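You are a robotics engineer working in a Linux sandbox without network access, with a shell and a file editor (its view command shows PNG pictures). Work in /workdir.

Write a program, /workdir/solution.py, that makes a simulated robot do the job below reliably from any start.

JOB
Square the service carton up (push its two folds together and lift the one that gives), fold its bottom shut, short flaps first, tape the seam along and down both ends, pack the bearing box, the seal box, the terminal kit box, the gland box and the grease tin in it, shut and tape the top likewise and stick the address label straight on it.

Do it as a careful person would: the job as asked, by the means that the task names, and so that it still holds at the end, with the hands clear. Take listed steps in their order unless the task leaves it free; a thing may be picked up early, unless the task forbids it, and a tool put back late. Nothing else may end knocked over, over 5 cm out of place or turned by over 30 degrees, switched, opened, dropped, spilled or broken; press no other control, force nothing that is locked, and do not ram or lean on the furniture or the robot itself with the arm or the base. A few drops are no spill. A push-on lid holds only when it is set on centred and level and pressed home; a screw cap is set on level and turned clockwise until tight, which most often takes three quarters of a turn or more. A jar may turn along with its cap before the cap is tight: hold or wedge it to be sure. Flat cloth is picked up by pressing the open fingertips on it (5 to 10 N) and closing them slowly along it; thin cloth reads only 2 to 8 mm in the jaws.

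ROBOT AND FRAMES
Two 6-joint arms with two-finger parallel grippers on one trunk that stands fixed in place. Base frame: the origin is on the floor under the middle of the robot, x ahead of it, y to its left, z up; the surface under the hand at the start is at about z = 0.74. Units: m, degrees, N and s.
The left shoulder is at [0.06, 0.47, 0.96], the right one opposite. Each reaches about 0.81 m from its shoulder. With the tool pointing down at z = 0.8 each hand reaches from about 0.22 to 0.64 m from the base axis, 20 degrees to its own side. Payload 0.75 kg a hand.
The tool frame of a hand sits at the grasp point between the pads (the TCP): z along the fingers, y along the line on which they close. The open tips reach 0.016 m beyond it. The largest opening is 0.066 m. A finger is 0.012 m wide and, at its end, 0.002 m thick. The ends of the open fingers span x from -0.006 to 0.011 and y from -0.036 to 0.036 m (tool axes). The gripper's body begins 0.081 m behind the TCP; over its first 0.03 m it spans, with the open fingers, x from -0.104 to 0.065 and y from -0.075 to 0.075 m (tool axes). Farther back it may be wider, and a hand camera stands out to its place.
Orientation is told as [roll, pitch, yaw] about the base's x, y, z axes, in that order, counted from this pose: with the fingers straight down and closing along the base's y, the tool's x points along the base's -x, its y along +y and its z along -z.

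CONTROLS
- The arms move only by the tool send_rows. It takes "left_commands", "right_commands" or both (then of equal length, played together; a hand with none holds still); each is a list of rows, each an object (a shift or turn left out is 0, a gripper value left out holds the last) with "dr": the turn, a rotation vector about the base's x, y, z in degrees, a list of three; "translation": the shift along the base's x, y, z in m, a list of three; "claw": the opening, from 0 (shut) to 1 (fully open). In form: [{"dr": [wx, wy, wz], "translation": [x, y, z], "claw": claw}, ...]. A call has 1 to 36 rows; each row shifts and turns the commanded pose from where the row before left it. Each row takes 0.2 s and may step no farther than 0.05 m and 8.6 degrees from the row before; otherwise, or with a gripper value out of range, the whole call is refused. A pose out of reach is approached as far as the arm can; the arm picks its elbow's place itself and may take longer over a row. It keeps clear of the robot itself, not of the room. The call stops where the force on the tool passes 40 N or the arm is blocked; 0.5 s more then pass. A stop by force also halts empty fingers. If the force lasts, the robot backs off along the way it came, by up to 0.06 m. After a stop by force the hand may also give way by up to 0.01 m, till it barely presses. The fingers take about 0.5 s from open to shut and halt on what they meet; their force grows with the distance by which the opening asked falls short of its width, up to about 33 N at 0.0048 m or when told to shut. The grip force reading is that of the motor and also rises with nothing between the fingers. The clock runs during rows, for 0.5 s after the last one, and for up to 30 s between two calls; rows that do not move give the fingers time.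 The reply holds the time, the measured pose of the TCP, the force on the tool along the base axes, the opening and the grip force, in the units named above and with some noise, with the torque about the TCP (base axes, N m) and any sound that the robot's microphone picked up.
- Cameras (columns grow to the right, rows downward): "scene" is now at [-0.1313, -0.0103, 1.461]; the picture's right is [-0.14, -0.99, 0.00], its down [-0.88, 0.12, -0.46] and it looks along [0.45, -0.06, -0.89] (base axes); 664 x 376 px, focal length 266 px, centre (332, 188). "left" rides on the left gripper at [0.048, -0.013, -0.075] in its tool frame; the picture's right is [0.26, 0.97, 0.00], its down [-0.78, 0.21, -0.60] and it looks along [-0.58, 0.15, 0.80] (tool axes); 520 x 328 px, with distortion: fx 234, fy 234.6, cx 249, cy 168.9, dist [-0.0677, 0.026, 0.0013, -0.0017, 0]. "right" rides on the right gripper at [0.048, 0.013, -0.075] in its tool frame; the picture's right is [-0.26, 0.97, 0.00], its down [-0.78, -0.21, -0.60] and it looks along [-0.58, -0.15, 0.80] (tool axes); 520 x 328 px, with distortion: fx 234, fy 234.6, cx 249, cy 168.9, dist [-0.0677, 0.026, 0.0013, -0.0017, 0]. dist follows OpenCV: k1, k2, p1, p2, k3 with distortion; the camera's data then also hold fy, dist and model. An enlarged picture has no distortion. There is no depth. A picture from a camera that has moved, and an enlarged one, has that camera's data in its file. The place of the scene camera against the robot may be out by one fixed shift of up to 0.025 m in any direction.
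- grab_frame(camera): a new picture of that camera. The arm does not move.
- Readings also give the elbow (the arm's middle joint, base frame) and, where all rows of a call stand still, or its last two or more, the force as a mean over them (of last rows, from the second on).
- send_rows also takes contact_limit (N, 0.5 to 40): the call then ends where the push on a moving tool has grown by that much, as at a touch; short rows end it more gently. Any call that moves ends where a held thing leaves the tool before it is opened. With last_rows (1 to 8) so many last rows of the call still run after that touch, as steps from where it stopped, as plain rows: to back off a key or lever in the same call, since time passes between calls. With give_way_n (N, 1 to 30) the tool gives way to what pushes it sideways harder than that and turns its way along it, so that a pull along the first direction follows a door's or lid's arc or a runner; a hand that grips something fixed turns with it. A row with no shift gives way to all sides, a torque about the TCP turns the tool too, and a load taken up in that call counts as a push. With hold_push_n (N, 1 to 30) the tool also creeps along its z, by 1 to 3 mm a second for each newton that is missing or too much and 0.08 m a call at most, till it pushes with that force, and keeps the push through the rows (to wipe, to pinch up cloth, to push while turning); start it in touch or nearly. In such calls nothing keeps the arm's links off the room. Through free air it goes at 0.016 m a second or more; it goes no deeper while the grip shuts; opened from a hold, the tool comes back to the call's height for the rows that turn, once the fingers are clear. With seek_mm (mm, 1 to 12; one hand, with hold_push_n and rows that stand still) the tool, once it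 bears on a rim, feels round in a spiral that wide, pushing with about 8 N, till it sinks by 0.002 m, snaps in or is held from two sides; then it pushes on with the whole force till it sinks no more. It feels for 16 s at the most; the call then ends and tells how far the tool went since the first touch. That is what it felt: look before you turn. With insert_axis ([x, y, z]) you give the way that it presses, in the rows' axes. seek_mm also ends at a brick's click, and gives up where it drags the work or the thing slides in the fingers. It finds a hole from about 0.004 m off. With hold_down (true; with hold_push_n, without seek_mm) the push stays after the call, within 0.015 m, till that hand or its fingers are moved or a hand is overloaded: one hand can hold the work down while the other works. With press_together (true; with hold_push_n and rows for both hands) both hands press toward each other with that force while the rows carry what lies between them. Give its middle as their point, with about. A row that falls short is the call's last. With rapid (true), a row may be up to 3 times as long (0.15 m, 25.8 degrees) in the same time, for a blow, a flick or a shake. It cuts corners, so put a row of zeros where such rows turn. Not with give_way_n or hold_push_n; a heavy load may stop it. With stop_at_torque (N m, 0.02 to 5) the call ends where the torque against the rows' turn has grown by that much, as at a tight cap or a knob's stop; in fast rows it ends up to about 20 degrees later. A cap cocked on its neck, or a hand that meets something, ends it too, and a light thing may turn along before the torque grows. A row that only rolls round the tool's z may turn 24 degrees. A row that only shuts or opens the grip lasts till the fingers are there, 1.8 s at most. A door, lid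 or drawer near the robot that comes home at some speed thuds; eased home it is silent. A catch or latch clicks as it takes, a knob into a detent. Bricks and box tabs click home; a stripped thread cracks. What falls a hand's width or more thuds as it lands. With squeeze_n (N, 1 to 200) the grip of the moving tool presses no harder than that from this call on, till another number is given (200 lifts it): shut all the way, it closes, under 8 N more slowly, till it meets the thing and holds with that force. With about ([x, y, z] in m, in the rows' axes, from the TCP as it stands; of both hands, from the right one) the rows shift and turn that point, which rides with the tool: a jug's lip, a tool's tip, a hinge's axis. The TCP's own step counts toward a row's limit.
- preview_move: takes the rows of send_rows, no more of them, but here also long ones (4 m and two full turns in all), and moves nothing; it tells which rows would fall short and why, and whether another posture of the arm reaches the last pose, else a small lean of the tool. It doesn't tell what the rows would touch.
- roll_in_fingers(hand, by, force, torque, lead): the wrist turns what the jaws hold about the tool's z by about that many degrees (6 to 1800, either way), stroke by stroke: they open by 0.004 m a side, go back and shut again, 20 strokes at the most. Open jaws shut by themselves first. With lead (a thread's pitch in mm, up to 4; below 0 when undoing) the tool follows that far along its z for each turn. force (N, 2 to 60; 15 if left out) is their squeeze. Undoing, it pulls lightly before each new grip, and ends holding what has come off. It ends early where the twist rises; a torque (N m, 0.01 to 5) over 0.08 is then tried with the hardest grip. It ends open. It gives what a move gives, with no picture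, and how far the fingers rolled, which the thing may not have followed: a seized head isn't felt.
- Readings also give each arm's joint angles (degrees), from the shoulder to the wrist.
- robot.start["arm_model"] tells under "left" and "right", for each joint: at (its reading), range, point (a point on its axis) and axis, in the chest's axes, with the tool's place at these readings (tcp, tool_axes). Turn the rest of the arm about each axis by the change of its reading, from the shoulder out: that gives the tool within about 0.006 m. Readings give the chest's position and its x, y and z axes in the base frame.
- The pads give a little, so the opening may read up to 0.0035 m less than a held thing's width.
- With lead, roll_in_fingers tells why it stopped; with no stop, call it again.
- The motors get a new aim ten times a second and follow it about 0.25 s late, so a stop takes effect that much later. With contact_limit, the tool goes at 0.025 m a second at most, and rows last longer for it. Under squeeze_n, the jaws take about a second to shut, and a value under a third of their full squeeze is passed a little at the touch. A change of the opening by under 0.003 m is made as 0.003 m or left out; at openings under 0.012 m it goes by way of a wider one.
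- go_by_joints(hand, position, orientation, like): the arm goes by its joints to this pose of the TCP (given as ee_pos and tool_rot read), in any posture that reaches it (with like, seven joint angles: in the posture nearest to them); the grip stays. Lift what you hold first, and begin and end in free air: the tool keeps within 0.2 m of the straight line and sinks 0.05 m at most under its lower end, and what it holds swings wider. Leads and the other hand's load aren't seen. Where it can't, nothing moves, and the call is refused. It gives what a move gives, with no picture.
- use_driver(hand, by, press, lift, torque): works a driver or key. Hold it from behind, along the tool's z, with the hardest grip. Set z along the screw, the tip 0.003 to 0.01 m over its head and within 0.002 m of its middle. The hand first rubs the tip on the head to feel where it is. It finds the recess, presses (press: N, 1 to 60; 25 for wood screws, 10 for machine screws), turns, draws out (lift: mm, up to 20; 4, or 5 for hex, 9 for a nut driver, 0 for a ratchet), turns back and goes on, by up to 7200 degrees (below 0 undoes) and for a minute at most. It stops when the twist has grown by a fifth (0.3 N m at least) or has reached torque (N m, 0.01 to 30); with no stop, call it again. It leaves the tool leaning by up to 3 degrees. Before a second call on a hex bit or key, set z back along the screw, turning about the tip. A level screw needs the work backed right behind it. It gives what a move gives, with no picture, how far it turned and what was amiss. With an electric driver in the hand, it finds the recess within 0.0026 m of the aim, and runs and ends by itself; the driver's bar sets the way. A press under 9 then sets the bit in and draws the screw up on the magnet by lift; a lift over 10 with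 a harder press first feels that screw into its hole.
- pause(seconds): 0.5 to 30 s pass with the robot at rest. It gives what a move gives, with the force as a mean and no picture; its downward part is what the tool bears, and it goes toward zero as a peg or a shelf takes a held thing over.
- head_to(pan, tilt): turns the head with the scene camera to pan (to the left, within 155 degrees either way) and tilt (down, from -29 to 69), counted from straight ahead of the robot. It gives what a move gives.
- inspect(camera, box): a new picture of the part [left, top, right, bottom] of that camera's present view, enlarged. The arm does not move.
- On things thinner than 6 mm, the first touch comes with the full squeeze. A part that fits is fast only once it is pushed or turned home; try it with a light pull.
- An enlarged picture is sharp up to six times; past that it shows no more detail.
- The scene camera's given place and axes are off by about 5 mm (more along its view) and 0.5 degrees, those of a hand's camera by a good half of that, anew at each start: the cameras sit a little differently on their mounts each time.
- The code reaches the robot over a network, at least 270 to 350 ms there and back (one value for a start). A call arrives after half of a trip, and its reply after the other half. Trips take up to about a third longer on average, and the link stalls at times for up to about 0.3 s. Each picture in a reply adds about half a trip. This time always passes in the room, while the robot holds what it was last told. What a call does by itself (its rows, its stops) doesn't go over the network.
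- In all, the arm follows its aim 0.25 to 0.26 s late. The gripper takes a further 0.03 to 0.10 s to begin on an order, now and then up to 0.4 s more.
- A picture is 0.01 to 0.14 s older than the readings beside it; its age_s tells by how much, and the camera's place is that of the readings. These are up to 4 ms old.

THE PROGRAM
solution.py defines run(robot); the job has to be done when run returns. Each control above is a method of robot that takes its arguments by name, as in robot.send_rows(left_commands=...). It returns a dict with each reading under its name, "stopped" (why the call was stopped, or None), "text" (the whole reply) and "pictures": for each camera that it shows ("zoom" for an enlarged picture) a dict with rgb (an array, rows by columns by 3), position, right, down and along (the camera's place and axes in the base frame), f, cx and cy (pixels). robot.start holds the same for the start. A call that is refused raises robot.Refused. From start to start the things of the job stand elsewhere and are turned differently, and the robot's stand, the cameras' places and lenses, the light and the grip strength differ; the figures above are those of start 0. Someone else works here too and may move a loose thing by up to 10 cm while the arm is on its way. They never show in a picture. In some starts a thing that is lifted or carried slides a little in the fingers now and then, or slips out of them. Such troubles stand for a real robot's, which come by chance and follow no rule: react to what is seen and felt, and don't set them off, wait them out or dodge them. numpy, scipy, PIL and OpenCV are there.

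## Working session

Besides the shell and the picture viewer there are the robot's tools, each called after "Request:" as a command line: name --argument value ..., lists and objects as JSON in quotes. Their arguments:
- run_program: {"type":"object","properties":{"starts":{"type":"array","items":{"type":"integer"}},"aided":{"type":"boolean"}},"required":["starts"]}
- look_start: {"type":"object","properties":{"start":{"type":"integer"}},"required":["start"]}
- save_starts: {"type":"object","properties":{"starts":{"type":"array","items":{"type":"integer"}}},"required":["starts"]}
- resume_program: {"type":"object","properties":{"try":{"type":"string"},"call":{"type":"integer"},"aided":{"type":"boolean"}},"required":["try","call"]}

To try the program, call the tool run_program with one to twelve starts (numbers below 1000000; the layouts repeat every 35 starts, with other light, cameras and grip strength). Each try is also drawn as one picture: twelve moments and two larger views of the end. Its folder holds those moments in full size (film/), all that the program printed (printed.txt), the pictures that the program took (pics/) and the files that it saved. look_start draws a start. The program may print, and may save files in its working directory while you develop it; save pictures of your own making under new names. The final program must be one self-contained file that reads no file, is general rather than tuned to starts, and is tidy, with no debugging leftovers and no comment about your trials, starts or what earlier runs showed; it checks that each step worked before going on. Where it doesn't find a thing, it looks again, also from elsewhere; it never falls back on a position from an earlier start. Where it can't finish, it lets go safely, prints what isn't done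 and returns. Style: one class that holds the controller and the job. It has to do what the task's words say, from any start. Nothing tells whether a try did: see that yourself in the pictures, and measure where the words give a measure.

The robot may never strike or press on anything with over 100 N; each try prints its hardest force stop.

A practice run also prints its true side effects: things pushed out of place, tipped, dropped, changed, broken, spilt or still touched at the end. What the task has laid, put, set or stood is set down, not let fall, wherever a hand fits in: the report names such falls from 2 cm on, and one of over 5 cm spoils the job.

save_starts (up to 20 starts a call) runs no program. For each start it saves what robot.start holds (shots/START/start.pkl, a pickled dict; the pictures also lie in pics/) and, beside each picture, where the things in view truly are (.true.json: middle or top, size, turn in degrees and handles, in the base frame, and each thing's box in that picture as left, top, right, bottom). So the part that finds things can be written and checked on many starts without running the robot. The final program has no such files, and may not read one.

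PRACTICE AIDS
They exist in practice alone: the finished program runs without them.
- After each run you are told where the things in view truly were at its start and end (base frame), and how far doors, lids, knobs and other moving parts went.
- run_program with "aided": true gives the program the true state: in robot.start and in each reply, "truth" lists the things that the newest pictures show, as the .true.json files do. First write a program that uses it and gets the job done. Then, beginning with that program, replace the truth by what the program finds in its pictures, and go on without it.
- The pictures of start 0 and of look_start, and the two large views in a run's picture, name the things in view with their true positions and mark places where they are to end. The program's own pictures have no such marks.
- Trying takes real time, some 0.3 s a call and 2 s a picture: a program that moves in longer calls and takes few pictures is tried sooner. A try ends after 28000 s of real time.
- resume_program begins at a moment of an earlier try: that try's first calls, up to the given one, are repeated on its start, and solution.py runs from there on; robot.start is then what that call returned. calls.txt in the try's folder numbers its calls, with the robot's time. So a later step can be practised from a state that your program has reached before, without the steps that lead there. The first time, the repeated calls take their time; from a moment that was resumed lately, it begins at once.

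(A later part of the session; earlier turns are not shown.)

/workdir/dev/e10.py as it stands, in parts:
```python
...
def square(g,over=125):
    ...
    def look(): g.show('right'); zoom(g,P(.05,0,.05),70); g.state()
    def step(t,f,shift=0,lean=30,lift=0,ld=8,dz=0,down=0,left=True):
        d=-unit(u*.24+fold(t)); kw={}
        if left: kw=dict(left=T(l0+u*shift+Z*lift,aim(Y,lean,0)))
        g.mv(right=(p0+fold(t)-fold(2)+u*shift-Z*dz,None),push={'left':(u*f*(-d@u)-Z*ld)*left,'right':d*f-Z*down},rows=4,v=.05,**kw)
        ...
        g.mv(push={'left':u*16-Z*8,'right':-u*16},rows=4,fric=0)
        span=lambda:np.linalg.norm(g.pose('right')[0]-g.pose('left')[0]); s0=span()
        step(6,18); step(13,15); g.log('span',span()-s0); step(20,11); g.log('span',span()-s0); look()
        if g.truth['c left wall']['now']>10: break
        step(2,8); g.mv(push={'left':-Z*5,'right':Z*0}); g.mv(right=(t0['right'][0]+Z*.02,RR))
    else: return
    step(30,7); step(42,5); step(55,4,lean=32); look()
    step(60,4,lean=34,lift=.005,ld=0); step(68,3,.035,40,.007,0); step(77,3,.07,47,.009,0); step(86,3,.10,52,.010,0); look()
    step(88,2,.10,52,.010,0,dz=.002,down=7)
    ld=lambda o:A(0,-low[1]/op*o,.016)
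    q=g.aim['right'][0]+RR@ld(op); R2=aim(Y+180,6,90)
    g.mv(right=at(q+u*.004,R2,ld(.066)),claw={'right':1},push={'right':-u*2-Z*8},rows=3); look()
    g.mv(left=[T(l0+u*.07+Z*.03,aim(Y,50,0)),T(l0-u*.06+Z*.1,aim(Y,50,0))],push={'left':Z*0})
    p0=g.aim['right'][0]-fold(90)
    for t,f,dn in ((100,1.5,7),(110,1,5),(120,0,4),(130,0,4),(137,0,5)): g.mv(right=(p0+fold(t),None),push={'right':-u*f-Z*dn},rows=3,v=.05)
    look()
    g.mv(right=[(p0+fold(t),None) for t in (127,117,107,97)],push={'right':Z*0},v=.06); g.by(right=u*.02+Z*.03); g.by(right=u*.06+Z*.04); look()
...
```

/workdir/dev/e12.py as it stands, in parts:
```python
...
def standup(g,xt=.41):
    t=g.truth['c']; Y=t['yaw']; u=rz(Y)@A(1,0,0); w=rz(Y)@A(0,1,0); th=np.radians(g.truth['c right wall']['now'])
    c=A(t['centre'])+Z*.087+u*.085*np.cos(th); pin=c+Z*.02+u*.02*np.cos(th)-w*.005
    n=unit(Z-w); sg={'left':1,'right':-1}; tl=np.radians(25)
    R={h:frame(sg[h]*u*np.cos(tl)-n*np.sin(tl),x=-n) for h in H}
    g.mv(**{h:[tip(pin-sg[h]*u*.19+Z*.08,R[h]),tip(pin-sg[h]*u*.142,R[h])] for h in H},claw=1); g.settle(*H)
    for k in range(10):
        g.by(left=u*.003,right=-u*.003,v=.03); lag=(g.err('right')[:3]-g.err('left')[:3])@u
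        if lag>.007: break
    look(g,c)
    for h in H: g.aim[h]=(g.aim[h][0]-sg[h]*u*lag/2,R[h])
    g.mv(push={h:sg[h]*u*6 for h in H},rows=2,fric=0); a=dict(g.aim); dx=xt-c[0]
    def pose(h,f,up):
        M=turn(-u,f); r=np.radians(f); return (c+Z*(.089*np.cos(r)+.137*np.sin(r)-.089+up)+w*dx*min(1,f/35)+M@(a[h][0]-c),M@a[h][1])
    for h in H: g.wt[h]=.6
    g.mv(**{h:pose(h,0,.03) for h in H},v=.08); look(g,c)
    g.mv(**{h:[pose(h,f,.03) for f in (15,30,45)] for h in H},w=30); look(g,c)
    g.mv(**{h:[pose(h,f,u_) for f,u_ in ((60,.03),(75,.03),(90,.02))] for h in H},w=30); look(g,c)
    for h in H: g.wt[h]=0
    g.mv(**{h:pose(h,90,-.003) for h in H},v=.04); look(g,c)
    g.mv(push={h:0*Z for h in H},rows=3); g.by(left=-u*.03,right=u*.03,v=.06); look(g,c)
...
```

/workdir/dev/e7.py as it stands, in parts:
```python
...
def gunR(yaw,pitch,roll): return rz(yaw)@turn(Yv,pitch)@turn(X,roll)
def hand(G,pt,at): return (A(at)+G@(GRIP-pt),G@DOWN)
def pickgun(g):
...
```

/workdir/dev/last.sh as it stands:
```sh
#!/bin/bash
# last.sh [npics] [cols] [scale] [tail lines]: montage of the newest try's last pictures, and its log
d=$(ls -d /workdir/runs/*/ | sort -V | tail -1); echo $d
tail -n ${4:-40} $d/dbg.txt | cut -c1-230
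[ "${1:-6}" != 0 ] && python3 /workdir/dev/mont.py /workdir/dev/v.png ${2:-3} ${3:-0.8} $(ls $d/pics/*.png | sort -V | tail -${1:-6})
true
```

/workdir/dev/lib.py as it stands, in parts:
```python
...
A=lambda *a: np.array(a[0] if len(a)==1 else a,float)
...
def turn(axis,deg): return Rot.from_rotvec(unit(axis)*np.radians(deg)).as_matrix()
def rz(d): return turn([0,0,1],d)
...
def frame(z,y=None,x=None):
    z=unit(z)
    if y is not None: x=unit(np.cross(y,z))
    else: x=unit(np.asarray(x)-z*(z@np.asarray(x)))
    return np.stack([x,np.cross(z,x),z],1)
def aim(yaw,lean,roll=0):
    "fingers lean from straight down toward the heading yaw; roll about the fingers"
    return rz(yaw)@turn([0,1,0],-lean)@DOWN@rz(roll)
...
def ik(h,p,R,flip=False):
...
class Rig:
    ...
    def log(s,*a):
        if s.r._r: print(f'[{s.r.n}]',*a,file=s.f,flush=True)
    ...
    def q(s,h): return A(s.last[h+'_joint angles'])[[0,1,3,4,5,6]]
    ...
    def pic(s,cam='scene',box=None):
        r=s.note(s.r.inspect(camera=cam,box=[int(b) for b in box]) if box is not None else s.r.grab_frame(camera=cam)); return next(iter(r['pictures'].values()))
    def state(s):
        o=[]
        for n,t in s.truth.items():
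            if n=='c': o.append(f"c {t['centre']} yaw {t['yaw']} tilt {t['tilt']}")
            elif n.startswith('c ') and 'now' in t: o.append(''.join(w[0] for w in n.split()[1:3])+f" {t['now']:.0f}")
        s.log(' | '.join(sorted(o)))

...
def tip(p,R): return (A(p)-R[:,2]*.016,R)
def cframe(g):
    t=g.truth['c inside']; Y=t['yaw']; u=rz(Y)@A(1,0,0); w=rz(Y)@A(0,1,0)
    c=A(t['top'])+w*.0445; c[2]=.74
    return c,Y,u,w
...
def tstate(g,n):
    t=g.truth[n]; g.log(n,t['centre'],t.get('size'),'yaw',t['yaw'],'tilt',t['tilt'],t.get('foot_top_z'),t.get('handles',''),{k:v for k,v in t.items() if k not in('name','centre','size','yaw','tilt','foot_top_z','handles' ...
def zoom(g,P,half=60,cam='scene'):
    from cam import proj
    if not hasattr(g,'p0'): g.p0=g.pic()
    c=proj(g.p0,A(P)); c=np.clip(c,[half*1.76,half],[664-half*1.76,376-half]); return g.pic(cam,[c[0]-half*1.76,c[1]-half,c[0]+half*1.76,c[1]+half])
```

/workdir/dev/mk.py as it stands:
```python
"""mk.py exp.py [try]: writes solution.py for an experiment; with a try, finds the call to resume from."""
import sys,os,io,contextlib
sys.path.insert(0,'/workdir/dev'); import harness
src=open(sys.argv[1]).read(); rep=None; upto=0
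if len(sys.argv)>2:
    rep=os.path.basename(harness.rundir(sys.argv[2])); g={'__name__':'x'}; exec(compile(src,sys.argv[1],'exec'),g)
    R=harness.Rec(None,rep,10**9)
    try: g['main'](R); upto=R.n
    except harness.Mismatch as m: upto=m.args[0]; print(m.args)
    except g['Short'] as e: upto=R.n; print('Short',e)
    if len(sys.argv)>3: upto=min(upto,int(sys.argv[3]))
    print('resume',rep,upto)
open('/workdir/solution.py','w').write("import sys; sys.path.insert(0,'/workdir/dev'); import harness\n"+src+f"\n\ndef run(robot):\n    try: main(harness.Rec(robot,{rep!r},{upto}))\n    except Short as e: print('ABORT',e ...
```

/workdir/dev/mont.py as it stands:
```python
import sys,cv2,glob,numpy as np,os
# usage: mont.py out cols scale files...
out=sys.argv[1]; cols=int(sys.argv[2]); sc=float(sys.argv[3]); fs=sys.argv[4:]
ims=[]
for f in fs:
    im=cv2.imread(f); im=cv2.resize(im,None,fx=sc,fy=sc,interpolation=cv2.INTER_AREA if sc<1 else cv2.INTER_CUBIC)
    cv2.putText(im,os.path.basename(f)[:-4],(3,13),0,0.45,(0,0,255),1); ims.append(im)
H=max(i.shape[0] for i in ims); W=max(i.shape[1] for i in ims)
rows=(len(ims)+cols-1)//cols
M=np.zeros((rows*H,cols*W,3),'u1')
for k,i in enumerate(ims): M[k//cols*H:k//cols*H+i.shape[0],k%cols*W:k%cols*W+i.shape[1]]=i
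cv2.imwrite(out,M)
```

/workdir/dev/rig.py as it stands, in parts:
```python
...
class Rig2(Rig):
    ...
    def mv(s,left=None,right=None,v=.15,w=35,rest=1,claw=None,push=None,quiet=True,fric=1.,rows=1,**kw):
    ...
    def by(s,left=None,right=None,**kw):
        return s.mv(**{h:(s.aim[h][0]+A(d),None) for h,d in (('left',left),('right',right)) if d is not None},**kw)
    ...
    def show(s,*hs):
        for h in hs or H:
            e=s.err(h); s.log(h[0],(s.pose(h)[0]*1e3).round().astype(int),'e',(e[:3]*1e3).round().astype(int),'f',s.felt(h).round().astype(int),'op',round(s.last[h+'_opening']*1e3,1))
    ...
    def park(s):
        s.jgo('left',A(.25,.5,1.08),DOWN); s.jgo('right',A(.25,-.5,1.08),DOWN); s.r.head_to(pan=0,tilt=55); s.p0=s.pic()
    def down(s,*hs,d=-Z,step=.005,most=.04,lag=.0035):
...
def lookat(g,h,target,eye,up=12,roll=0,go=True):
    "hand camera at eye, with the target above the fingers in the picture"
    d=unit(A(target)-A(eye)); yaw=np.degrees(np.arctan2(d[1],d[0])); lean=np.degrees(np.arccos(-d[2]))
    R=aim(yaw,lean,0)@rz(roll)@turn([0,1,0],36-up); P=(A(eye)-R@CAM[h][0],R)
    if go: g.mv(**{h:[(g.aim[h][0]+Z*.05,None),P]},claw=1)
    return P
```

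View /workdir/dev/v.png

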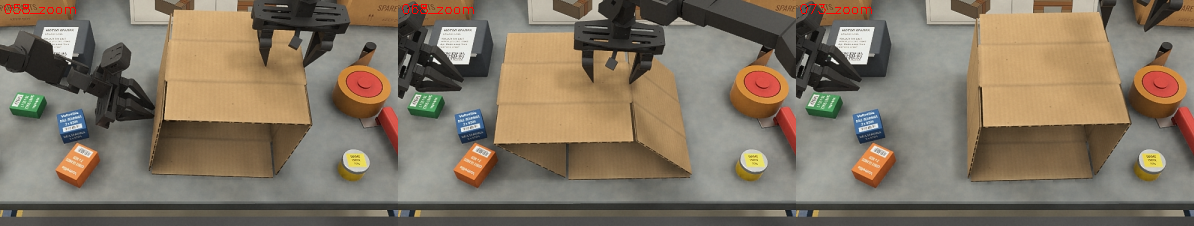

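```bash
cd /workdir; cp dev/e10.py dev/e10b.py; python3 - <<'E'
s=open('dev/e10.py').read()
i=s.index("    step(88,2,.10")
s=s[:i]+'''    step(92,3,.10,54,.010,0); look()
    g.mv(right=(g.aim['right'][0]+u*.02+Z*.005,None),push={'right':Z*0,'left':Z*0},v=.03); look()
    g.by(right=u*.05+Z*.02,v=.03); look(); g.r.pause(seconds=20); look()
def main(robot):
    g=Rig2(robot); g.park(); g.state(); square(g)
'''
open('dev/e10.py','w').write(s)
E
python3 dev/mk.py dev/e10.py 031
```

```text
(42, 'send_rows', 'send_rows')
resume 031_start21 42
```

Request:
resume_program --try "031_start21" --call 42 --aided true

```text
start 21: the program ran to its end; ended at 95 s after 8 calls; force stops 0; side effects: none; picture: runs/034_start21/film.png
truly, at the start (base frame, m): service carton middle [0.44, 0.035, 0.742], turned -90.0 degrees; bearing box middle [0.418, 0.226, 0.757], turned -71.0 degrees; service carton inside top [0.395, 0.035, 0.828], turned -90.0 degrees; seal box middle [0.474, 0.336, 0.752], turned 170.0 degrees; terminal kit box middle [0.316, 0.41, 0.758], turned 76.0 degrees; gland box middle [0.322, 0.205, 0.756], turned 61.0 degrees; grease tin middle [0.32, -0.32, 0.758], turned -90.0 degrees; address label middle [0.59, 0.28, 0.815], turned -90.0 degrees; service carton front bottom flap middle [0.346, 0.035, 0.742], turned to 0.0 degrees (shut 90.0, open 0.0); service carton left bottom flap middle [0.35, 0.07, 0.749], turned to 0.0 degrees (shut 90.0, open 0.0); service carton back bottom flap middle [0.346, -0.135, 0.752], turned to 0.0 degrees (shut 90.0, open 0.0); service carton left wall middle [0.44, 0.07, 0.749], turned to 2.0 degrees (shut 90.0, open 0.0); service carton back wall middle [0.44, -0.135, 0.752], turned to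 178.0 degrees (shut 90.0, open 0.0); label feeder middle [0.616, 0.28, 0.777], turned -90.0 degrees; service carton left top flap middle [0.53, 0.07, 0.749], turned to 0.0 degrees (shut 90.0, open 0.0); service carton front top flap middle [0.534, 0.035, 0.742], turned to 0.0 degrees (shut 90.0, open 0.0)
truly, at the end (base frame, m): service carton middle [0.444, -0.051, 0.742], turned -91.0 degrees; bearing box middle [0.415, 0.231, 0.757], turned -72.0 degrees; service carton inside top [0.4, -0.05, 0.828], turned -91.0 degrees; seal box middle [0.474, 0.336, 0.752], turned 170.0 degrees; terminal kit box middle [0.316, 0.41, 0.758], turned 76.0 degrees; gland box middle [0.322, 0.207, 0.756], turned 63.0 degrees; grease tin middle [0.32, -0.32, 0.758], turned -90.0 degrees; address label middle [0.59, 0.28, 0.815], turned -90.0 degrees; service carton left wall middle [0.445, -0.001, 0.792], turned to 33.1 degrees (shut 90.0, open 0.0); service carton left bottom flap middle [0.355, 0.001, 0.792], turned to 0.0 degrees (shut 90.0, open 0.0); service carton back wall middle [0.441, -0.193, 0.839], turned to 146.9 degrees (shut 90.0, open 0.0); service carton left top flap middle [0.535, -0.003, 0.792], turned to 0.0 degrees (shut 90.0, open 0.0); service carton back bottom flap middle [0.348, -0.191, 0.839], turned to 0.0 degrees (shut 90.0, open 0.0); service carton back top flap middle [0.535, -0.195, 0.839], turned to 0.0 degrees (shut 90.0, open 0.0); service carton front bottom flap middle [0.351, -0.049, 0.742], turned to 0.0 degrees (shut 90.0, open 0.0); service carton front top flap middle [0.538, -0.053, 0.742], turned to 0.0 degrees (shut 90.0, open 0.0)
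truly, parts that move: service carton front bottom flap turns from 90 (shut) to 0 (open) degrees: 0 at the start, 0 to 0 on the way, 0 at the end; service carton left bottom flap turns from 90 (shut) to 0 (open) degrees: 0 at the start, 0 to 0 on the way, 0 at the end; service carton back bottom flap turns from 90 (shut) to 0 (open) degrees: 0 at the start, 0 to 0 on the way, 0 at the end; service carton left wall turns from 90 (shut) to 0 (open) degrees: 2 at the start, 2 to 96.6 on the way, 33.1 at the end; service carton back wall turns from 90 (shut) to 0 (open) degrees: 178 at the start, 83.4 to 178 on the way, 146.9 at the end; service carton left top flap turns from 90 (shut) to 0 (open) degrees: 0 at the start, 0 to 0 on the way, 0 at the end; service carton front top flap turns from 90 (shut) to 0 (open) degrees: 0 at the start, 0 to 0 on the way, 0 at the end; service carton right wall turns from 90 (shut) to 0 (open) degrees: 88.4 at the start, 33.1 to 96.6 on the way, 33.1 at the end
```

```bash
cd /workdir; dev/last.sh 0 3 0.6 8
```

```text
/workdir/runs/034_start21/
[43] r [ 438 -148  937] e [-3  3  0] f [ 0  1 -1] op 40.2
[44] bb 0 | bt 0 | bw 83 | c [0.443, -0.06, 0.742] yaw -92.0 tilt 0 | fb 0 | ft 0 | lb 0 | lt 0 | lw 97 | rb -0 | rt -0 | rw 97
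[45] r [ 439 -171  940] e [-2  0 -2] f [1 0 1] op 40.2
[46] bb 0 | bt 0 | bw 93 | c [0.443, -0.057, 0.743] yaw -92.0 tilt 1 | fb 0 | ft 0 | lb 0 | lt 0 | lw 87 | rb -0 | rt -0 | rw 87
[47] r [ 440 -219  961] e [-2  2 -1] f [1 0 0] op 40.0
[48] bb 0 | bt 0 | bw 147 | c [0.444, -0.051, 0.742] yaw -91.0 tilt 0 | fb 0 | ft 0 | lb 0 | lt 0 | lw 33 | rb -0 | rt -0 | rw 33
[49] r [ 440 -219  961] e [-2  2 -1] f [1 0 0] op 40.0
[50] bb 0 | bt 0 | bw 147 | c [0.444, -0.051, 0.742] yaw -91.0 tilt 0 | fb 0 | ft 0 | lb 0 | lt 0 | lw 33 | rb -0 | rt -0 | rw 33
```

```bash
cd /workdir; cp dev/e10b.py dev/e10.py
cat > /tmp/k.py <<'E'
import sys; sys.path.insert(0,'/workdir/dev')
from rig import *
u=A(0,-1,0); w=A(1,0,0); c=A(.43,-.07,.86)
for h,s in (('left',1),('right',-1)):
  for sx in (-1,1):
    for flip in (False,):
      o=[]
      for f in (-135,-90,-45,0,45,90,135):
        n=turn(-u,f)@Z; tl=np.radians(30*np.cos(np.radians(f)))
        R=frame(s*u*np.cos(tl)-n*np.sin(tl),x=sx*n); q=ik(h,*tip(c-s*u*.124,R),flip); o.append(str(q.round().astype(int)[3:]))
      print(h,sx,flip,' '.join(o))
E
python3 /tmp/k.py
```

```text
left -1 False [87 72 95] [115  76 118] [128  53 158] [  86   48 -123] [ 87  72 -85] [115  76 -62] [128  53 -22]
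left 1 False [ 87  72 -85] [115  76 -62] [128  53 -22] [86 48 57] [87 72 95] [115  76 118] [128  53 158]
right -1 False [76 82 87] [ 98  86 114] [111  65 156] [  79   59 -134] [ 76  82 -93] [ 98  86 -66] [111  65 -24]
right 1 False [ 76  82 -93] [ 98  86 -66] [111  65 -24] [79 59 46] [76 82 87] [ 98  86 114] [111  65 156]
```

```bash
cd /workdir; sed -i 's/x=-n) for h in H}/x=n) for h in H}/; s/tl=np.radians(25)/tl=np.radians(30)/' dev/e12.py; python3 dev/mk.py dev/e12.py 033
```

```text
(56, 'end of log')
resume 033_start21 56
```

Request:
resume_program --try "033_start21" --call 56 --aided true

```text
start 21: the program ran to its end; ended at 115 s after 15 calls; force stops 1, the hardest at 40 N; side effects: none; picture: runs/035_start21/film.png
truly, at the start (base frame, m): service carton middle [0.44, 0.035, 0.742], turned -90.0 degrees; bearing box middle [0.418, 0.226, 0.757], turned -71.0 degrees; service carton inside top [0.395, 0.035, 0.828], turned -90.0 degrees; seal box middle [0.474, 0.336, 0.752], turned 170.0 degrees; terminal kit box middle [0.316, 0.41, 0.758], turned 76.0 degrees; gland box middle [0.322, 0.205, 0.756], turned 61.0 degrees; grease tin middle [0.32, -0.32, 0.758], turned -90.0 degrees; address label middle [0.59, 0.28, 0.815], turned -90.0 degrees; service carton front bottom flap middle [0.346, 0.035, 0.742], turned to 0.0 degrees (shut 90.0, open 0.0); service carton left bottom flap middle [0.35, 0.07, 0.749], turned to 0.0 degrees (shut 90.0, open 0.0); service carton back bottom flap middle [0.346, -0.135, 0.752], turned to 0.0 degrees (shut 90.0, open 0.0); service carton left wall middle [0.44, 0.07, 0.749], turned to 2.0 degrees (shut 90.0, open 0.0); service carton back wall middle [0.44, -0.135, 0.752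], turned to 178.0 degrees (shut 90.0, open 0.0); label feeder middle [0.616, 0.28, 0.777], turned -90.0 degrees; service carton left top flap middle [0.53, 0.07, 0.749], turned to 0.0 degrees (shut 90.0, open 0.0); service carton front top flap middle [0.534, 0.035, 0.742], turned to 0.0 degrees (shut 90.0, open 0.0)
truly, at the end (base frame, m): service carton middle [0.43, -0.114, 0.742], turned -90.0 degrees; bearing box middle [0.415, 0.231, 0.757], turned -72.0 degrees; seal box middle [0.474, 0.336, 0.752], turned 170.0 degrees; terminal kit box middle [0.316, 0.41, 0.758], turned 76.0 degrees; gland box middle [0.322, 0.207, 0.756], turned 63.0 degrees; grease tin middle [0.32, -0.32, 0.758], turned -90.0 degrees; address label middle [0.59, 0.28, 0.815], turned -90.0 degrees; service carton back wall middle [0.43, -0.159, 0.909], turned to 105.3 degrees (shut 90.0, open 0.0); service carton left wall middle [0.429, -0.015, 0.826], turned to 74.7 degrees (shut 90.0, open 0.0); service carton right wall middle [0.431, -0.259, 0.825], turned to 74.7 degrees (shut 90.0, open 0.0); service carton back top flap middle [0.524, -0.158, 0.909], turned to 0.1 degrees (shut 90.0, open 0.0); service carton left bottom flap middle [0.339, -0.016, 0.826], turned to 0.0 degrees (shut 90.0, open 0.0); service carton left top flap middle [0.519, -0.014, 0.826], turned to 0.0 degrees (shut 90.0, open 0.0); service carton back bottom flap middle [0.336, -0.16, 0.909], turned to 0.1 degrees (shut 90.0, open 0.0); service carton right top flap middle [0.521, -0.258, 0.825], turned to 0.0 degrees (shut 90.0, open 0.0); service carton right bottom flap middle [0.341, -0.259, 0.825], turned to 0.8 degrees (shut 90.0, open 0.0)
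truly, parts that move: service carton front bottom flap turns from 90 (shut) to 0 (open) degrees: 0 at the start, 0 to 0.1 on the way, 0.1 at the end; service carton left bottom flap turns from 90 (shut) to 0 (open) degrees: 0 at the start, 0 to 0 on the way, 0 at the end; service carton back bottom flap turns from 90 (shut) to 0 (open) degrees: 0 at the start, 0 to 0.1 on the way, 0.1 at the end; service carton left wall turns from 90 (shut) to 0 (open) degrees: 2 at the start, 2 to 135 on the way, 74.7 at the end; service carton back wall turns from 90 (shut) to 0 (open) degrees: 178 at the start, 45 to 178 on the way, 105.3 at the end; service carton left top flap turns from 90 (shut) to 0 (open) degrees: 0 at the start, 0 to 0 on the way, 0 at the end; service carton front top flap turns from 90 (shut) to 0 (open) degrees: 0 at the start, 0 to 0.1 on the way, 0.1 at the end; service carton right wall turns from 90 (shut) to 0 (open) degrees: 88.4 at the start, 74.7 to 135 on the way, 74.7 at the end
ABORT stopped
```

```bash
cd /workdir; dev/last.sh 6 3 0.6 18
```

```text
/workdir/runs/035_start21/
[41] r [ 438 -167  938] e [-3  3  1] f [ 0  1 -1] op 40.2
[42] bb 0 | bt 0 | bw 92 | c [0.443, -0.054, 0.742] yaw -92.0 tilt 0 | fb 0 | ft 0 | lb 0 | lt 0 | lw 88 | rb -0 | rw 88
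[44] r [ 436 -177  930] e [ -6   0 -10] f [ 1  1 -2] op 65.9
[45] bb 0 | bt 0 | bw 101 | c [0.443, -0.055, 0.742] yaw -92.0 tilt 0 | fb 0 | ft 0 | lb 0 | lt 0 | lw 79 | rb -0 | rt -0 | rw 79
[51] r [438 -55 885] e [-3 -2  0] f [ 1  1 -5] op 65.9
[52] bb 0 | bt 0 | bw 45 | c [0.437, -0.084, 0.742] yaw -89.0 tilt 0 | fb 0 | ft 0 | lb 0 | lt 0 | lw 135 | rb -0 | rt -0 | rw 135
[55] r [ 440 -235 1008] e [-2  2  1] f [ 2  0 -1] op 65.9
[56] bb 0 | bt 0 | bw 98 | c [0.434, -0.091, 0.742] yaw -88.0 tilt 0 | fb 0 | ft 0 | lb 0 | lt 0 | lw 82 | rb -0 | rt -0 | rw 82
[64] l [424  38 854] e [ 5  4 -1] f [ 0 -2 -1] op 65.9
[64] r [ 435 -254  853] e [ 7 -7 -2] f [-1  3 -1] op 65.9
[65] bb 0 | bt 0 | bw 94 | c [0.45, -0.095, 0.742] yaw -83.0 tilt 0 | fb 0 | ft 0 | lb 0 | lt 0 | lw 86 | rb -0 | rt -0 | rw 86
[67] l [418  36 890] e [ 0 -4  5] f [ 0 -5 -1] op 65.9
[67] r [ 428 -248  886] e [-1  5  2] f [-1  3 -1] op 65.9
[68] bb 0 | bt 0 | bw 77 | c [0.434, -0.111, 0.76] yaw -88.0 tilt 9 | fb 0 | ft 0 | lb 0 | lt 0 | lw 103 | rb 0 | rt -0 | rw 103
[69] l [405  29 958] e [-10 -10   3] f [-1  1  0] op 65.9
[69] r [ 420 -240  958] e [-6 13  2] f [ 0 -1  0] op 65.9
[70] bb 0 | bt 0 | bw 98 | c [0.43, -0.115, 0.742] yaw -90.0 tilt 0 | fb 0 | ft 0 | lb 0 | lt 0 | lw 82 | rb 1 | rt -0 | rw 82
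[71] STOPPED stopped in row 10 (right hand): the force on the tool passed its limit at 40 N (the readings are from after the stop); t
```

View /workdir/dev/v.png

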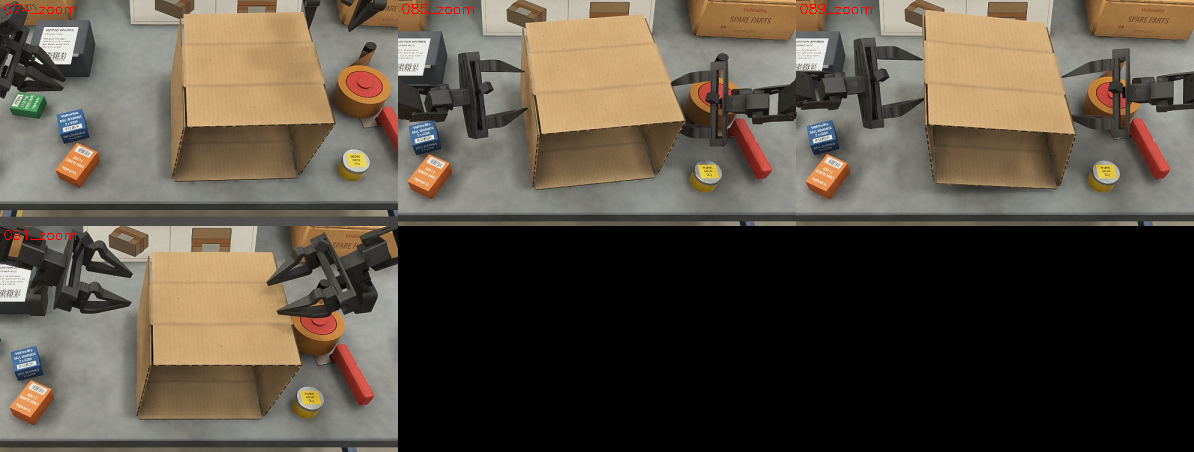

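```bash
cd /workdir
ls runs/022_start21/pics/*.png | xargs -n1 basename | tr '\n' ' '; ls runs/ | tr '\n' ' '; python3 dev/mont.py dev/v.png 3 0.75 $(ls runs/022_start21/pics/*.png | sort -V | tail -9)
```

```text
000_left.png 000_right.png 000_scene.png 005_scene.png 017_zoom.png 020_zoom.png 023_zoom.png 024_right.png 033_zoom.png 034_right.png 039_zoom.png 040_right.png 043_zoom.png 044_right.png 002_start1 003_start0 005_start0 006_start0 007_start0 008_start0 009_start0 010_start21 011_start21 012_start21 013_start21 014_start21 015_start21 016_start21 016_start5 016_start8 017_start21 018_start21 019_start21 020_start21 021_start21 022_start21 023_start21 024_start21 025_start21 026_start21 027_start21 028_start21 029_start21 030_start21 031_start21 032_start21 033_start21 034_start21 035_start21 
```

View /workdir/dev/v.png

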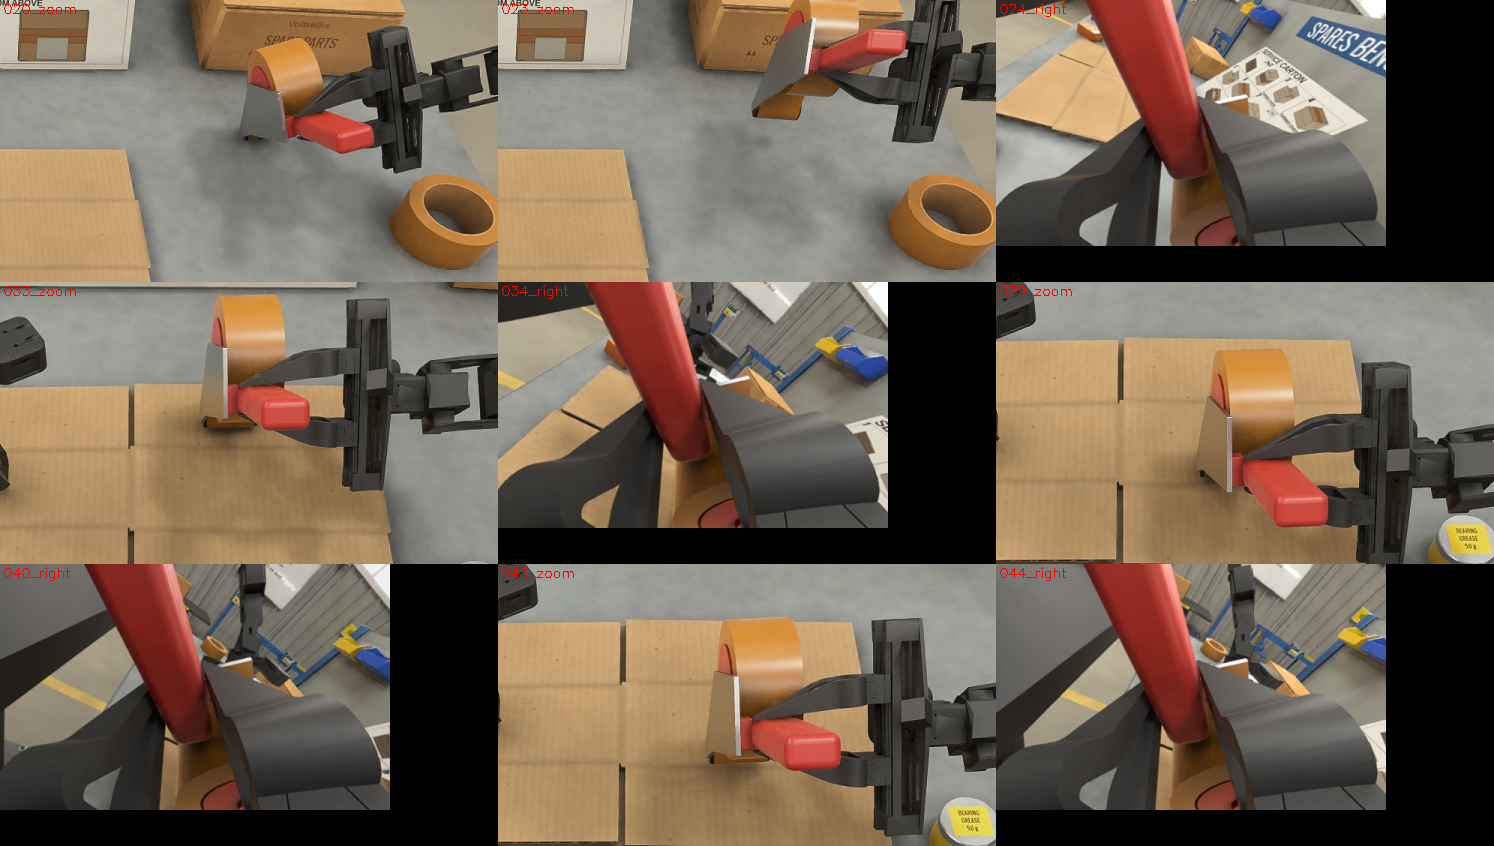

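```bash
cd /workdir; cat > dev/e13.py <<'E'
from rig import *
def main(robot):
    g=Rig2(robot); g.park(); t=g.truth['red tape gun']; c=A(t['centre']); G=rz(t['yaw']); g.log(t)
    lookat(g,'right',c+G@A(.09,-.02,0),c+G@A(.085,-.02,.19),up=15); g.pic('right'); g.pic('right',[130,10,400,180])
    lookat(g,'right',c+G@A(.13,-.04,0),c+G@A(.08,-.14,.12),up=15); g.pic('right',[130,10,400,180])
    lookat(g,'right',c+G@A(.13,-.04,0),c+G@A(.13,-.04,.2)+A(-.02,.0,0),up=15)
E
ls runs/00[5-9]*/pics/*.png runs/01[0-2]*/pics/*.png | grep -v 000_ | tr '\n' ' ' | sed 's/runs\///g; s/\/pics//g; s/.png//g; s/_start[0-9]*//g'
```

```text
005/010_right 005/013_right 005/014_zoom 005/016_zoom 005/018_zoom 005/019_zoom 006/005_right 006/006_zoom 006/009_right 006/010_zoom 006/012_right 006/013_zoom 006/016_left 006/017_zoom 006/019_left 006/021_zoom 006/022_scene 007/003_scene 007/007_zoom 007/008_left 007/009_right 007/016_zoom 007/017_left 007/018_right 008/002_scene 008/008_zoom 008/010_zoom 008/013_zoom 008/015_zoom 008/018_zoom 008/020_zoom 008/023_zoom 009/002_scene 009/017_zoom 009/019_zoom 009/022_zoom 009/024_zoom 009/027_zoom 009/029_zoom 009/032_zoom 010/004_scene 010/011_zoom 010/014_zoom 010/017_zoom 010/019_zoom 010/022_zoom 010/024_zoom 010/027_zoom 011/004_scene 011/018_zoom 011/020_zoom 011/021_right 011/024_zoom 011/026_zoom 011/029_zoom 011/031_zoom 011/034_zoom 012/005_scene 012/030_zoom 012/035_zoom 012/039_zoom 012/044_zoom 012/049_zoom 012/054_zoom 012/058_zoom 012/059_left 012/061_right 
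```

```bash
cd /workdir; python3 dev/mont.py dev/v.png 3 0.8 runs/006*/pics/00{5,6,9}_*.png runs/006*/pics/01{0,2,3}_*.png; python3 dev/mont.py dev/m0.png 2 1.0 runs/005*/pics/01{4,6,8,9}_zoom.png
```

```text
(no output)
```

View /workdir/dev/v.png

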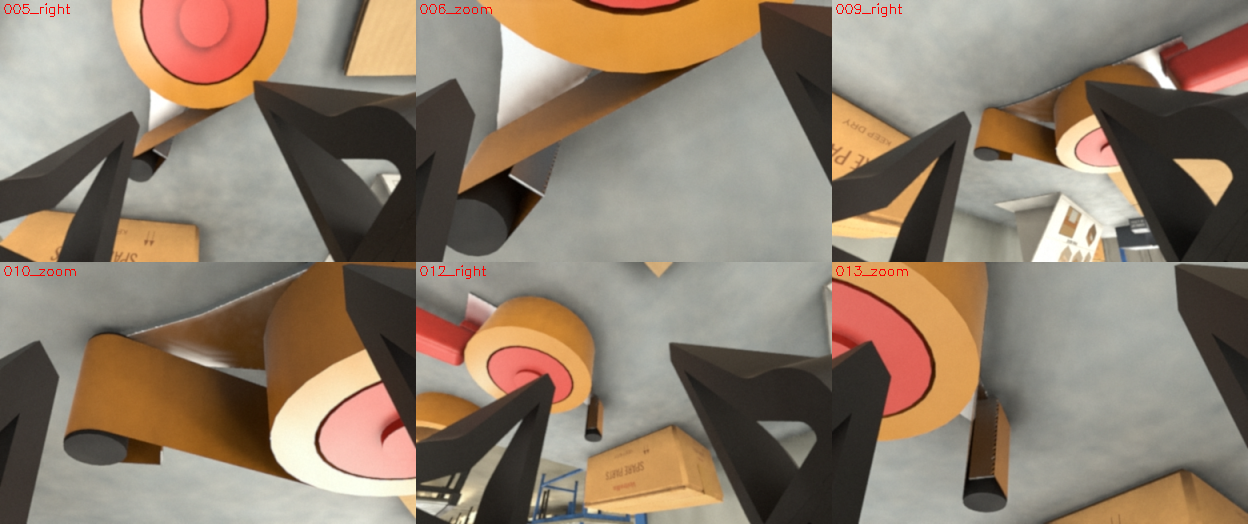

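View /workdir/dev/m0.png

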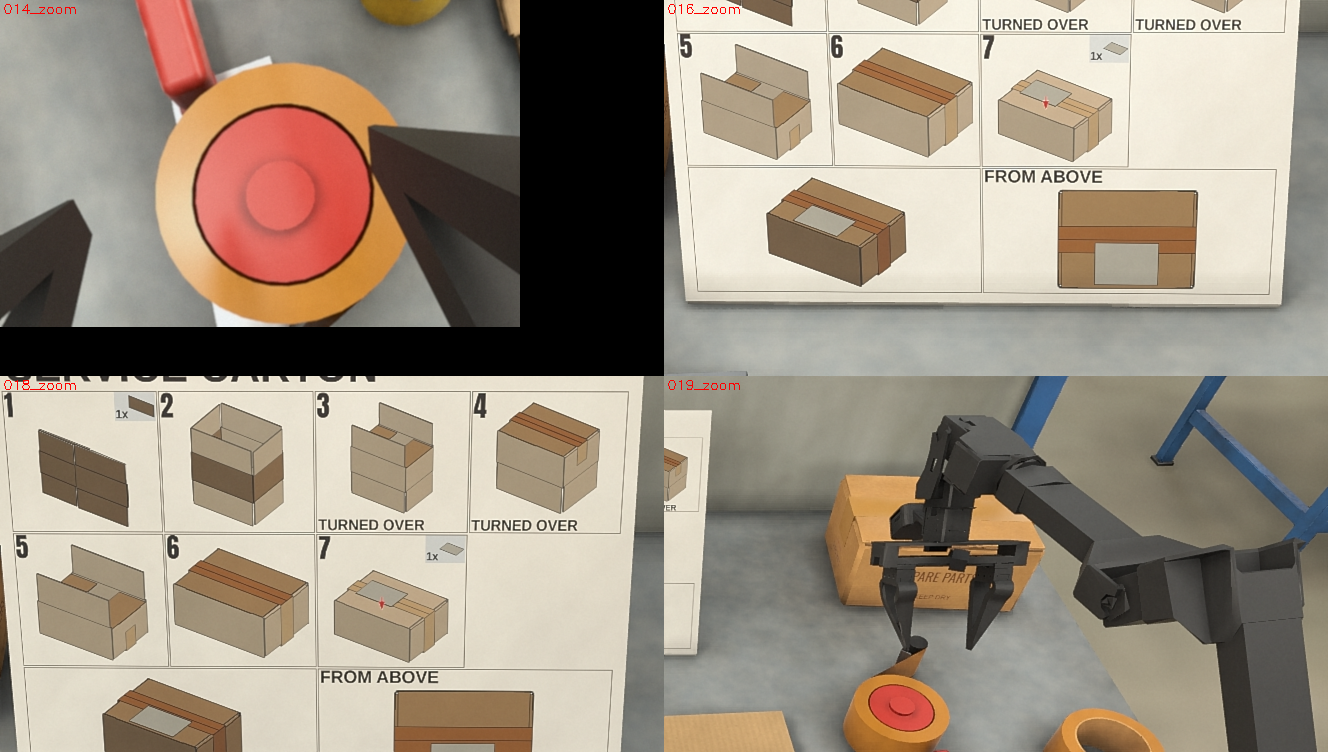

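```bash
cd /workdir; cat > dev/e13.py <<'E'
from rig import *
from e7 import *
def main(robot):
    g=Rig2(robot); g.park(); c,Y,u,w=cframe(g)
    pickgun(g); t=-X
    g.mv(left=[tip(A(.44,.135,.85),aim(-90,25,0)),tip(A(.44,.135,.755),aim(-90,25,0))],claw={'left':0}); g.down('left'); g.mv(push={'left':-Z*12})
    for pitch,a in ((45,A(.47,.05,.763)),(85,A(.47,.05,.763)),(20,A(.47,.05,.763)),(105,A(.47,.05,.763)),(60,A(.38,-.08,.766))):
        G=gunR(0,pitch,90)
        g.mv(right=hand(G,ROLLER,a+Z*.06)); g.mv(right=hand(G,ROLLER,a+Z*.012),v=.05); g.down('right'); g.mv(push={'right':-Z*10},rows=3,rest=5); g.show('right'); tstate(g,'red tape gun')
        g.by(right=t*.05,v=.03); g.show('right'); g.mv(push={'right':Z*0}); g.by(right=Z*.04,v=.04); g.show('right'); zoom(g,a,30); tstate(g,'red tape gun')
E
python3 dev/mk.py dev/e13.py
```

```text
(no output)
```

Request:
run_program --starts '[21]' --aided true

```text
start 21: the program ran to its end; ended at 110 s after 58 calls; force stops 1, the hardest at 40 N; side effects: sp carton left is still touched; sp gun is still touched; sp gun does not stay where it was left; picture: runs/036_start21/film.png
truly, at the start (base frame, m): service carton middle [0.44, 0.035, 0.742], turned -90.0 degrees; bearing box middle [0.418, 0.226, 0.757], turned -71.0 degrees; service carton inside top [0.395, 0.035, 0.828], turned -90.0 degrees; seal box middle [0.474, 0.336, 0.752], turned 170.0 degrees; terminal kit box middle [0.316, 0.41, 0.758], turned 76.0 degrees; gland box middle [0.322, 0.205, 0.756], turned 61.0 degrees; grease tin middle [0.32, -0.32, 0.758], turned -90.0 degrees; address label middle [0.59, 0.28, 0.815], turned -90.0 degrees; service carton front bottom flap middle [0.346, 0.035, 0.742], turned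 to 0.0 degrees (shut 90.0, open 0.0); service carton left bottom flap middle [0.35, 0.07, 0.749], turned to 0.0 degrees (shut 90.0, open 0.0); service carton back bottom flap middle [0.346, -0.135, 0.752], turned to 0.0 degrees (shut 90.0, open 0.0); service carton left wall middle [0.44, 0.07, 0.749], turned to 2.0 degrees (shut 90.0, open 0.0); service carton back wall middle [0.44, -0.135, 0.752], turned to 178.0 degrees (shut 90.0, open 0.0); label feeder middle [0.616, 0.28, 0.777], turned -90.0 degrees; service carton left top flap middle [0.53, 0.07, 0.749], turned to 0.0 degrees (shut 90.0, open 0.0); service carton front top flap middle [0.534, 0.035, 0.742], turned to 0.0 degrees (shut 90.0, open 0.0)
truly, at the end (base frame, m): service carton middle [0.441, 0.034, 0.742], turned -90.0 degrees; bearing box middle [0.418, 0.226, 0.757], turned -71.0 degrees; service carton inside top [0.396, 0.035, 0.828], turned -90.0 degrees; seal box middle [0.474, 0.336, 0.752], turned 170.0 degrees; terminal kit box middle [0.316, 0.41, 0.758], turned 76.0 degrees; gland box middle [0.322, 0.205, 0.756], turned 61.0 degrees; grease tin middle [0.32, -0.32, 0.758], turned -90.0 degrees; address label middle [0.59, 0.28, 0.815], turned -90.0 degrees; red tape gun middle [0.487, 0.059, 0.885], turned -158.0 degrees; service carton left wall middle [0.441, 0.07, 0.749], turned to 2.0 degrees (shut 90.0, open 0.0); service carton left bottom flap middle [0.351, 0.07, 0.749], turned to 0.0 degrees (shut 90.0, open 0.0); service carton left top flap middle [0.531, 0.069, 0.749], turned to 0.0 degrees (shut 90.0, open 0.0); service carton front bottom flap middle [0.347, 0.035, 0.742], turned to 0.1 degrees (shut 90.0, open 0.0); service carton front top flap middle [0.534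, 0.034, 0.742], turned to 0.0 degrees (shut 90.0, open 0.0); label feeder middle [0.616, 0.28, 0.777], turned -90.0 degrees; service carton back wall middle [0.44, -0.135, 0.752], turned to 178.0 degrees (shut 90.0, open 0.0)
truly, parts that move: service carton front bottom flap turns from 90 (shut) to 0 (open) degrees: 0 at the start, 0 to 0.1 on the way, 0.1 at the end; service carton left bottom flap turns from 90 (shut) to 0 (open) degrees: 0 at the start, 0 to 0 on the way, 0 at the end; service carton back bottom flap turns from 90 (shut) to 0 (open) degrees: 0 at the start, 0 to 0 on the way, 0 at the end; service carton left wall turns from 90 (shut) to 0 (open) degrees: 2 at the start, 2 to 2 on the way, 2 at the end; service carton back wall turns from 90 (shut) to 0 (open) degrees: 178 at the start, 178 to 178 on the way, 178 at the end; service carton left top flap turns from 90 (shut) to 0 (open) degrees: 0 at the start, 0 to 0 on the way, 0 at the end; service carton front top flap turns from 90 (shut) to 0 (open) degrees: 0 at the start, 0 to 0 on the way, 0 at the end; service carton back top flap turns from 90 (shut) to 0 (open) degrees: 0 at the start, 0 to 0 on the way, 0 at the end
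ABORT stopped
```

```bash
cd /workdir; dev/last.sh 5 3 0.6 32
```

```text
/workdir/runs/036_start21/
[12] r [ 424 -409  768] e [0 1 0] f [ 0 -1  0] op 21.8
[13] r [ 451 -405  846] e [-1  1  2] f [1 0 0] op 21.8
[14] red tape gun [0.49, -0.39, 0.837] [0.307, 0.125, 0.058] yaw 2.0 tilt 38 [0.732, 0.942] [[0.399, -0.408, 0.859]] {}
[15] r [ 494 -418  894] e [1 0 2] f [ 0  0 -2] op 21.8
[16] red tape gun [0.532, -0.409, 0.874] [0.307, 0.125, 0.058] yaw -10.0 tilt 70 [0.731, 1.017] [[0.446, -0.401, 0.913]] {}
[17] r [ 510 -423  965] e [-1  3  0] f [ 0 -1 -1] op 21.8
[18] red tape gun [0.545, -0.42, 0.937] [0.307, 0.125, 0.058] yaw -16.0 tilt 85 [0.78, 1.094] [[0.471, -0.401, 0.994]] {}
[18] want [ 0.5513 -0.431   0.946 ]
[21] touch left [0.4405 0.1381 0.7631] [ 0.5 -3.7  3.6] 1
[26] touch right [0.3586 0.0527 0.9321] [-4.6  1.7  7.2] 0
[28] r [354  53 920] e [ -9   2 -12] f [ 1 -3 -5] op 21.8
[28] red tape gun [0.384, 0.06, 0.895] [0.307, 0.125, 0.058] yaw -7.0 tilt 83 [0.744, 1.047] [[0.303, 0.067, 0.945]] {}
[29] r [313  49 918] e [ -1  -2 -14] f [ 0  0 -5] op 21.8
[31] r [311  52 972] e [-3  1  0] f [1 0 0] op 21.8
[32] red tape gun [0.339, 0.06, 0.944] [0.307, 0.125, 0.058] yaw -5.0 tilt 85 [0.79, 1.099] [[0.261, 0.064, 0.998]] {}
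[35] touch right [0.4855 0.0504 0.9634] [-2.2 -0.6  6.1] 0
[37] r [486  50 959] e [-2 -1 -4] f [ 0  0 -9] op 21.8
[37] red tape gun [0.496, 0.057, 0.908] [0.307, 0.125, 0.058] yaw -54.0 tilt 84 [0.748, 1.068] [[0.471, 0.067, 0.999]] {}
[38] r [440  48 959] e [ 2 -3 -4] f [-1  0 -8] op 21.8
[40] r [ 433   52 1002] e [-4  1 -1] f [2 1 0] op 21.8
[41] red tape gun [0.443, 0.06, 0.951] [0.307, 0.125, 0.058] yaw -47.0 tilt 84 [0.791, 1.111] [[0.417, 0.068, 1.042]] {}
[44] touch right [0.3038 0.0529 0.8709] [-4.   1.9  5.7] 0
[46] r [301  48 858] e [ -7  -3 -13] f [ 2  3 -6] op 21.8
[46] red tape gun [0.332, 0.057, 0.853] [0.307, 0.125, 0.058] yaw -2.0 tilt 85 [0.746, 0.961] [[0.238, 0.058, 0.864]] {}
[47] r [257  46 855] e [ -1  -5 -15] f [ 1  4 -5] op 21.8
[49] r [255  51 912] e [-2  0  1] f [ 1  3 -2] op 21.8
[50] red tape gun [0.286, 0.06, 0.904] [0.307, 0.125, 0.058] yaw -1.0 tilt 88 [0.79, 1.018] [[0.193, 0.061, 0.921]] {}
[53] touch right [0.5492 0.0508 0.9463] [-1.5 -0.2  6.4] 0
[55] r [550  50 937] e [-1 -1 -9] f [ 1  1 -7] op 21.8
[55] red tape gun [0.543, 0.057, 0.881] [0.307, 0.125, 0.058] yaw -162.0 tilt 84 [0.714, 1.049] [[0.556, 0.067, 0.975]] {}
[56] r [503  47 933] e [  2  -4 -13] f [-1  0 -7] op 21.8
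[58] STOPPED stopped in row 6 (right hand): the force on the tool passed its limit at 40 N (the readings are from after the stop); th
```

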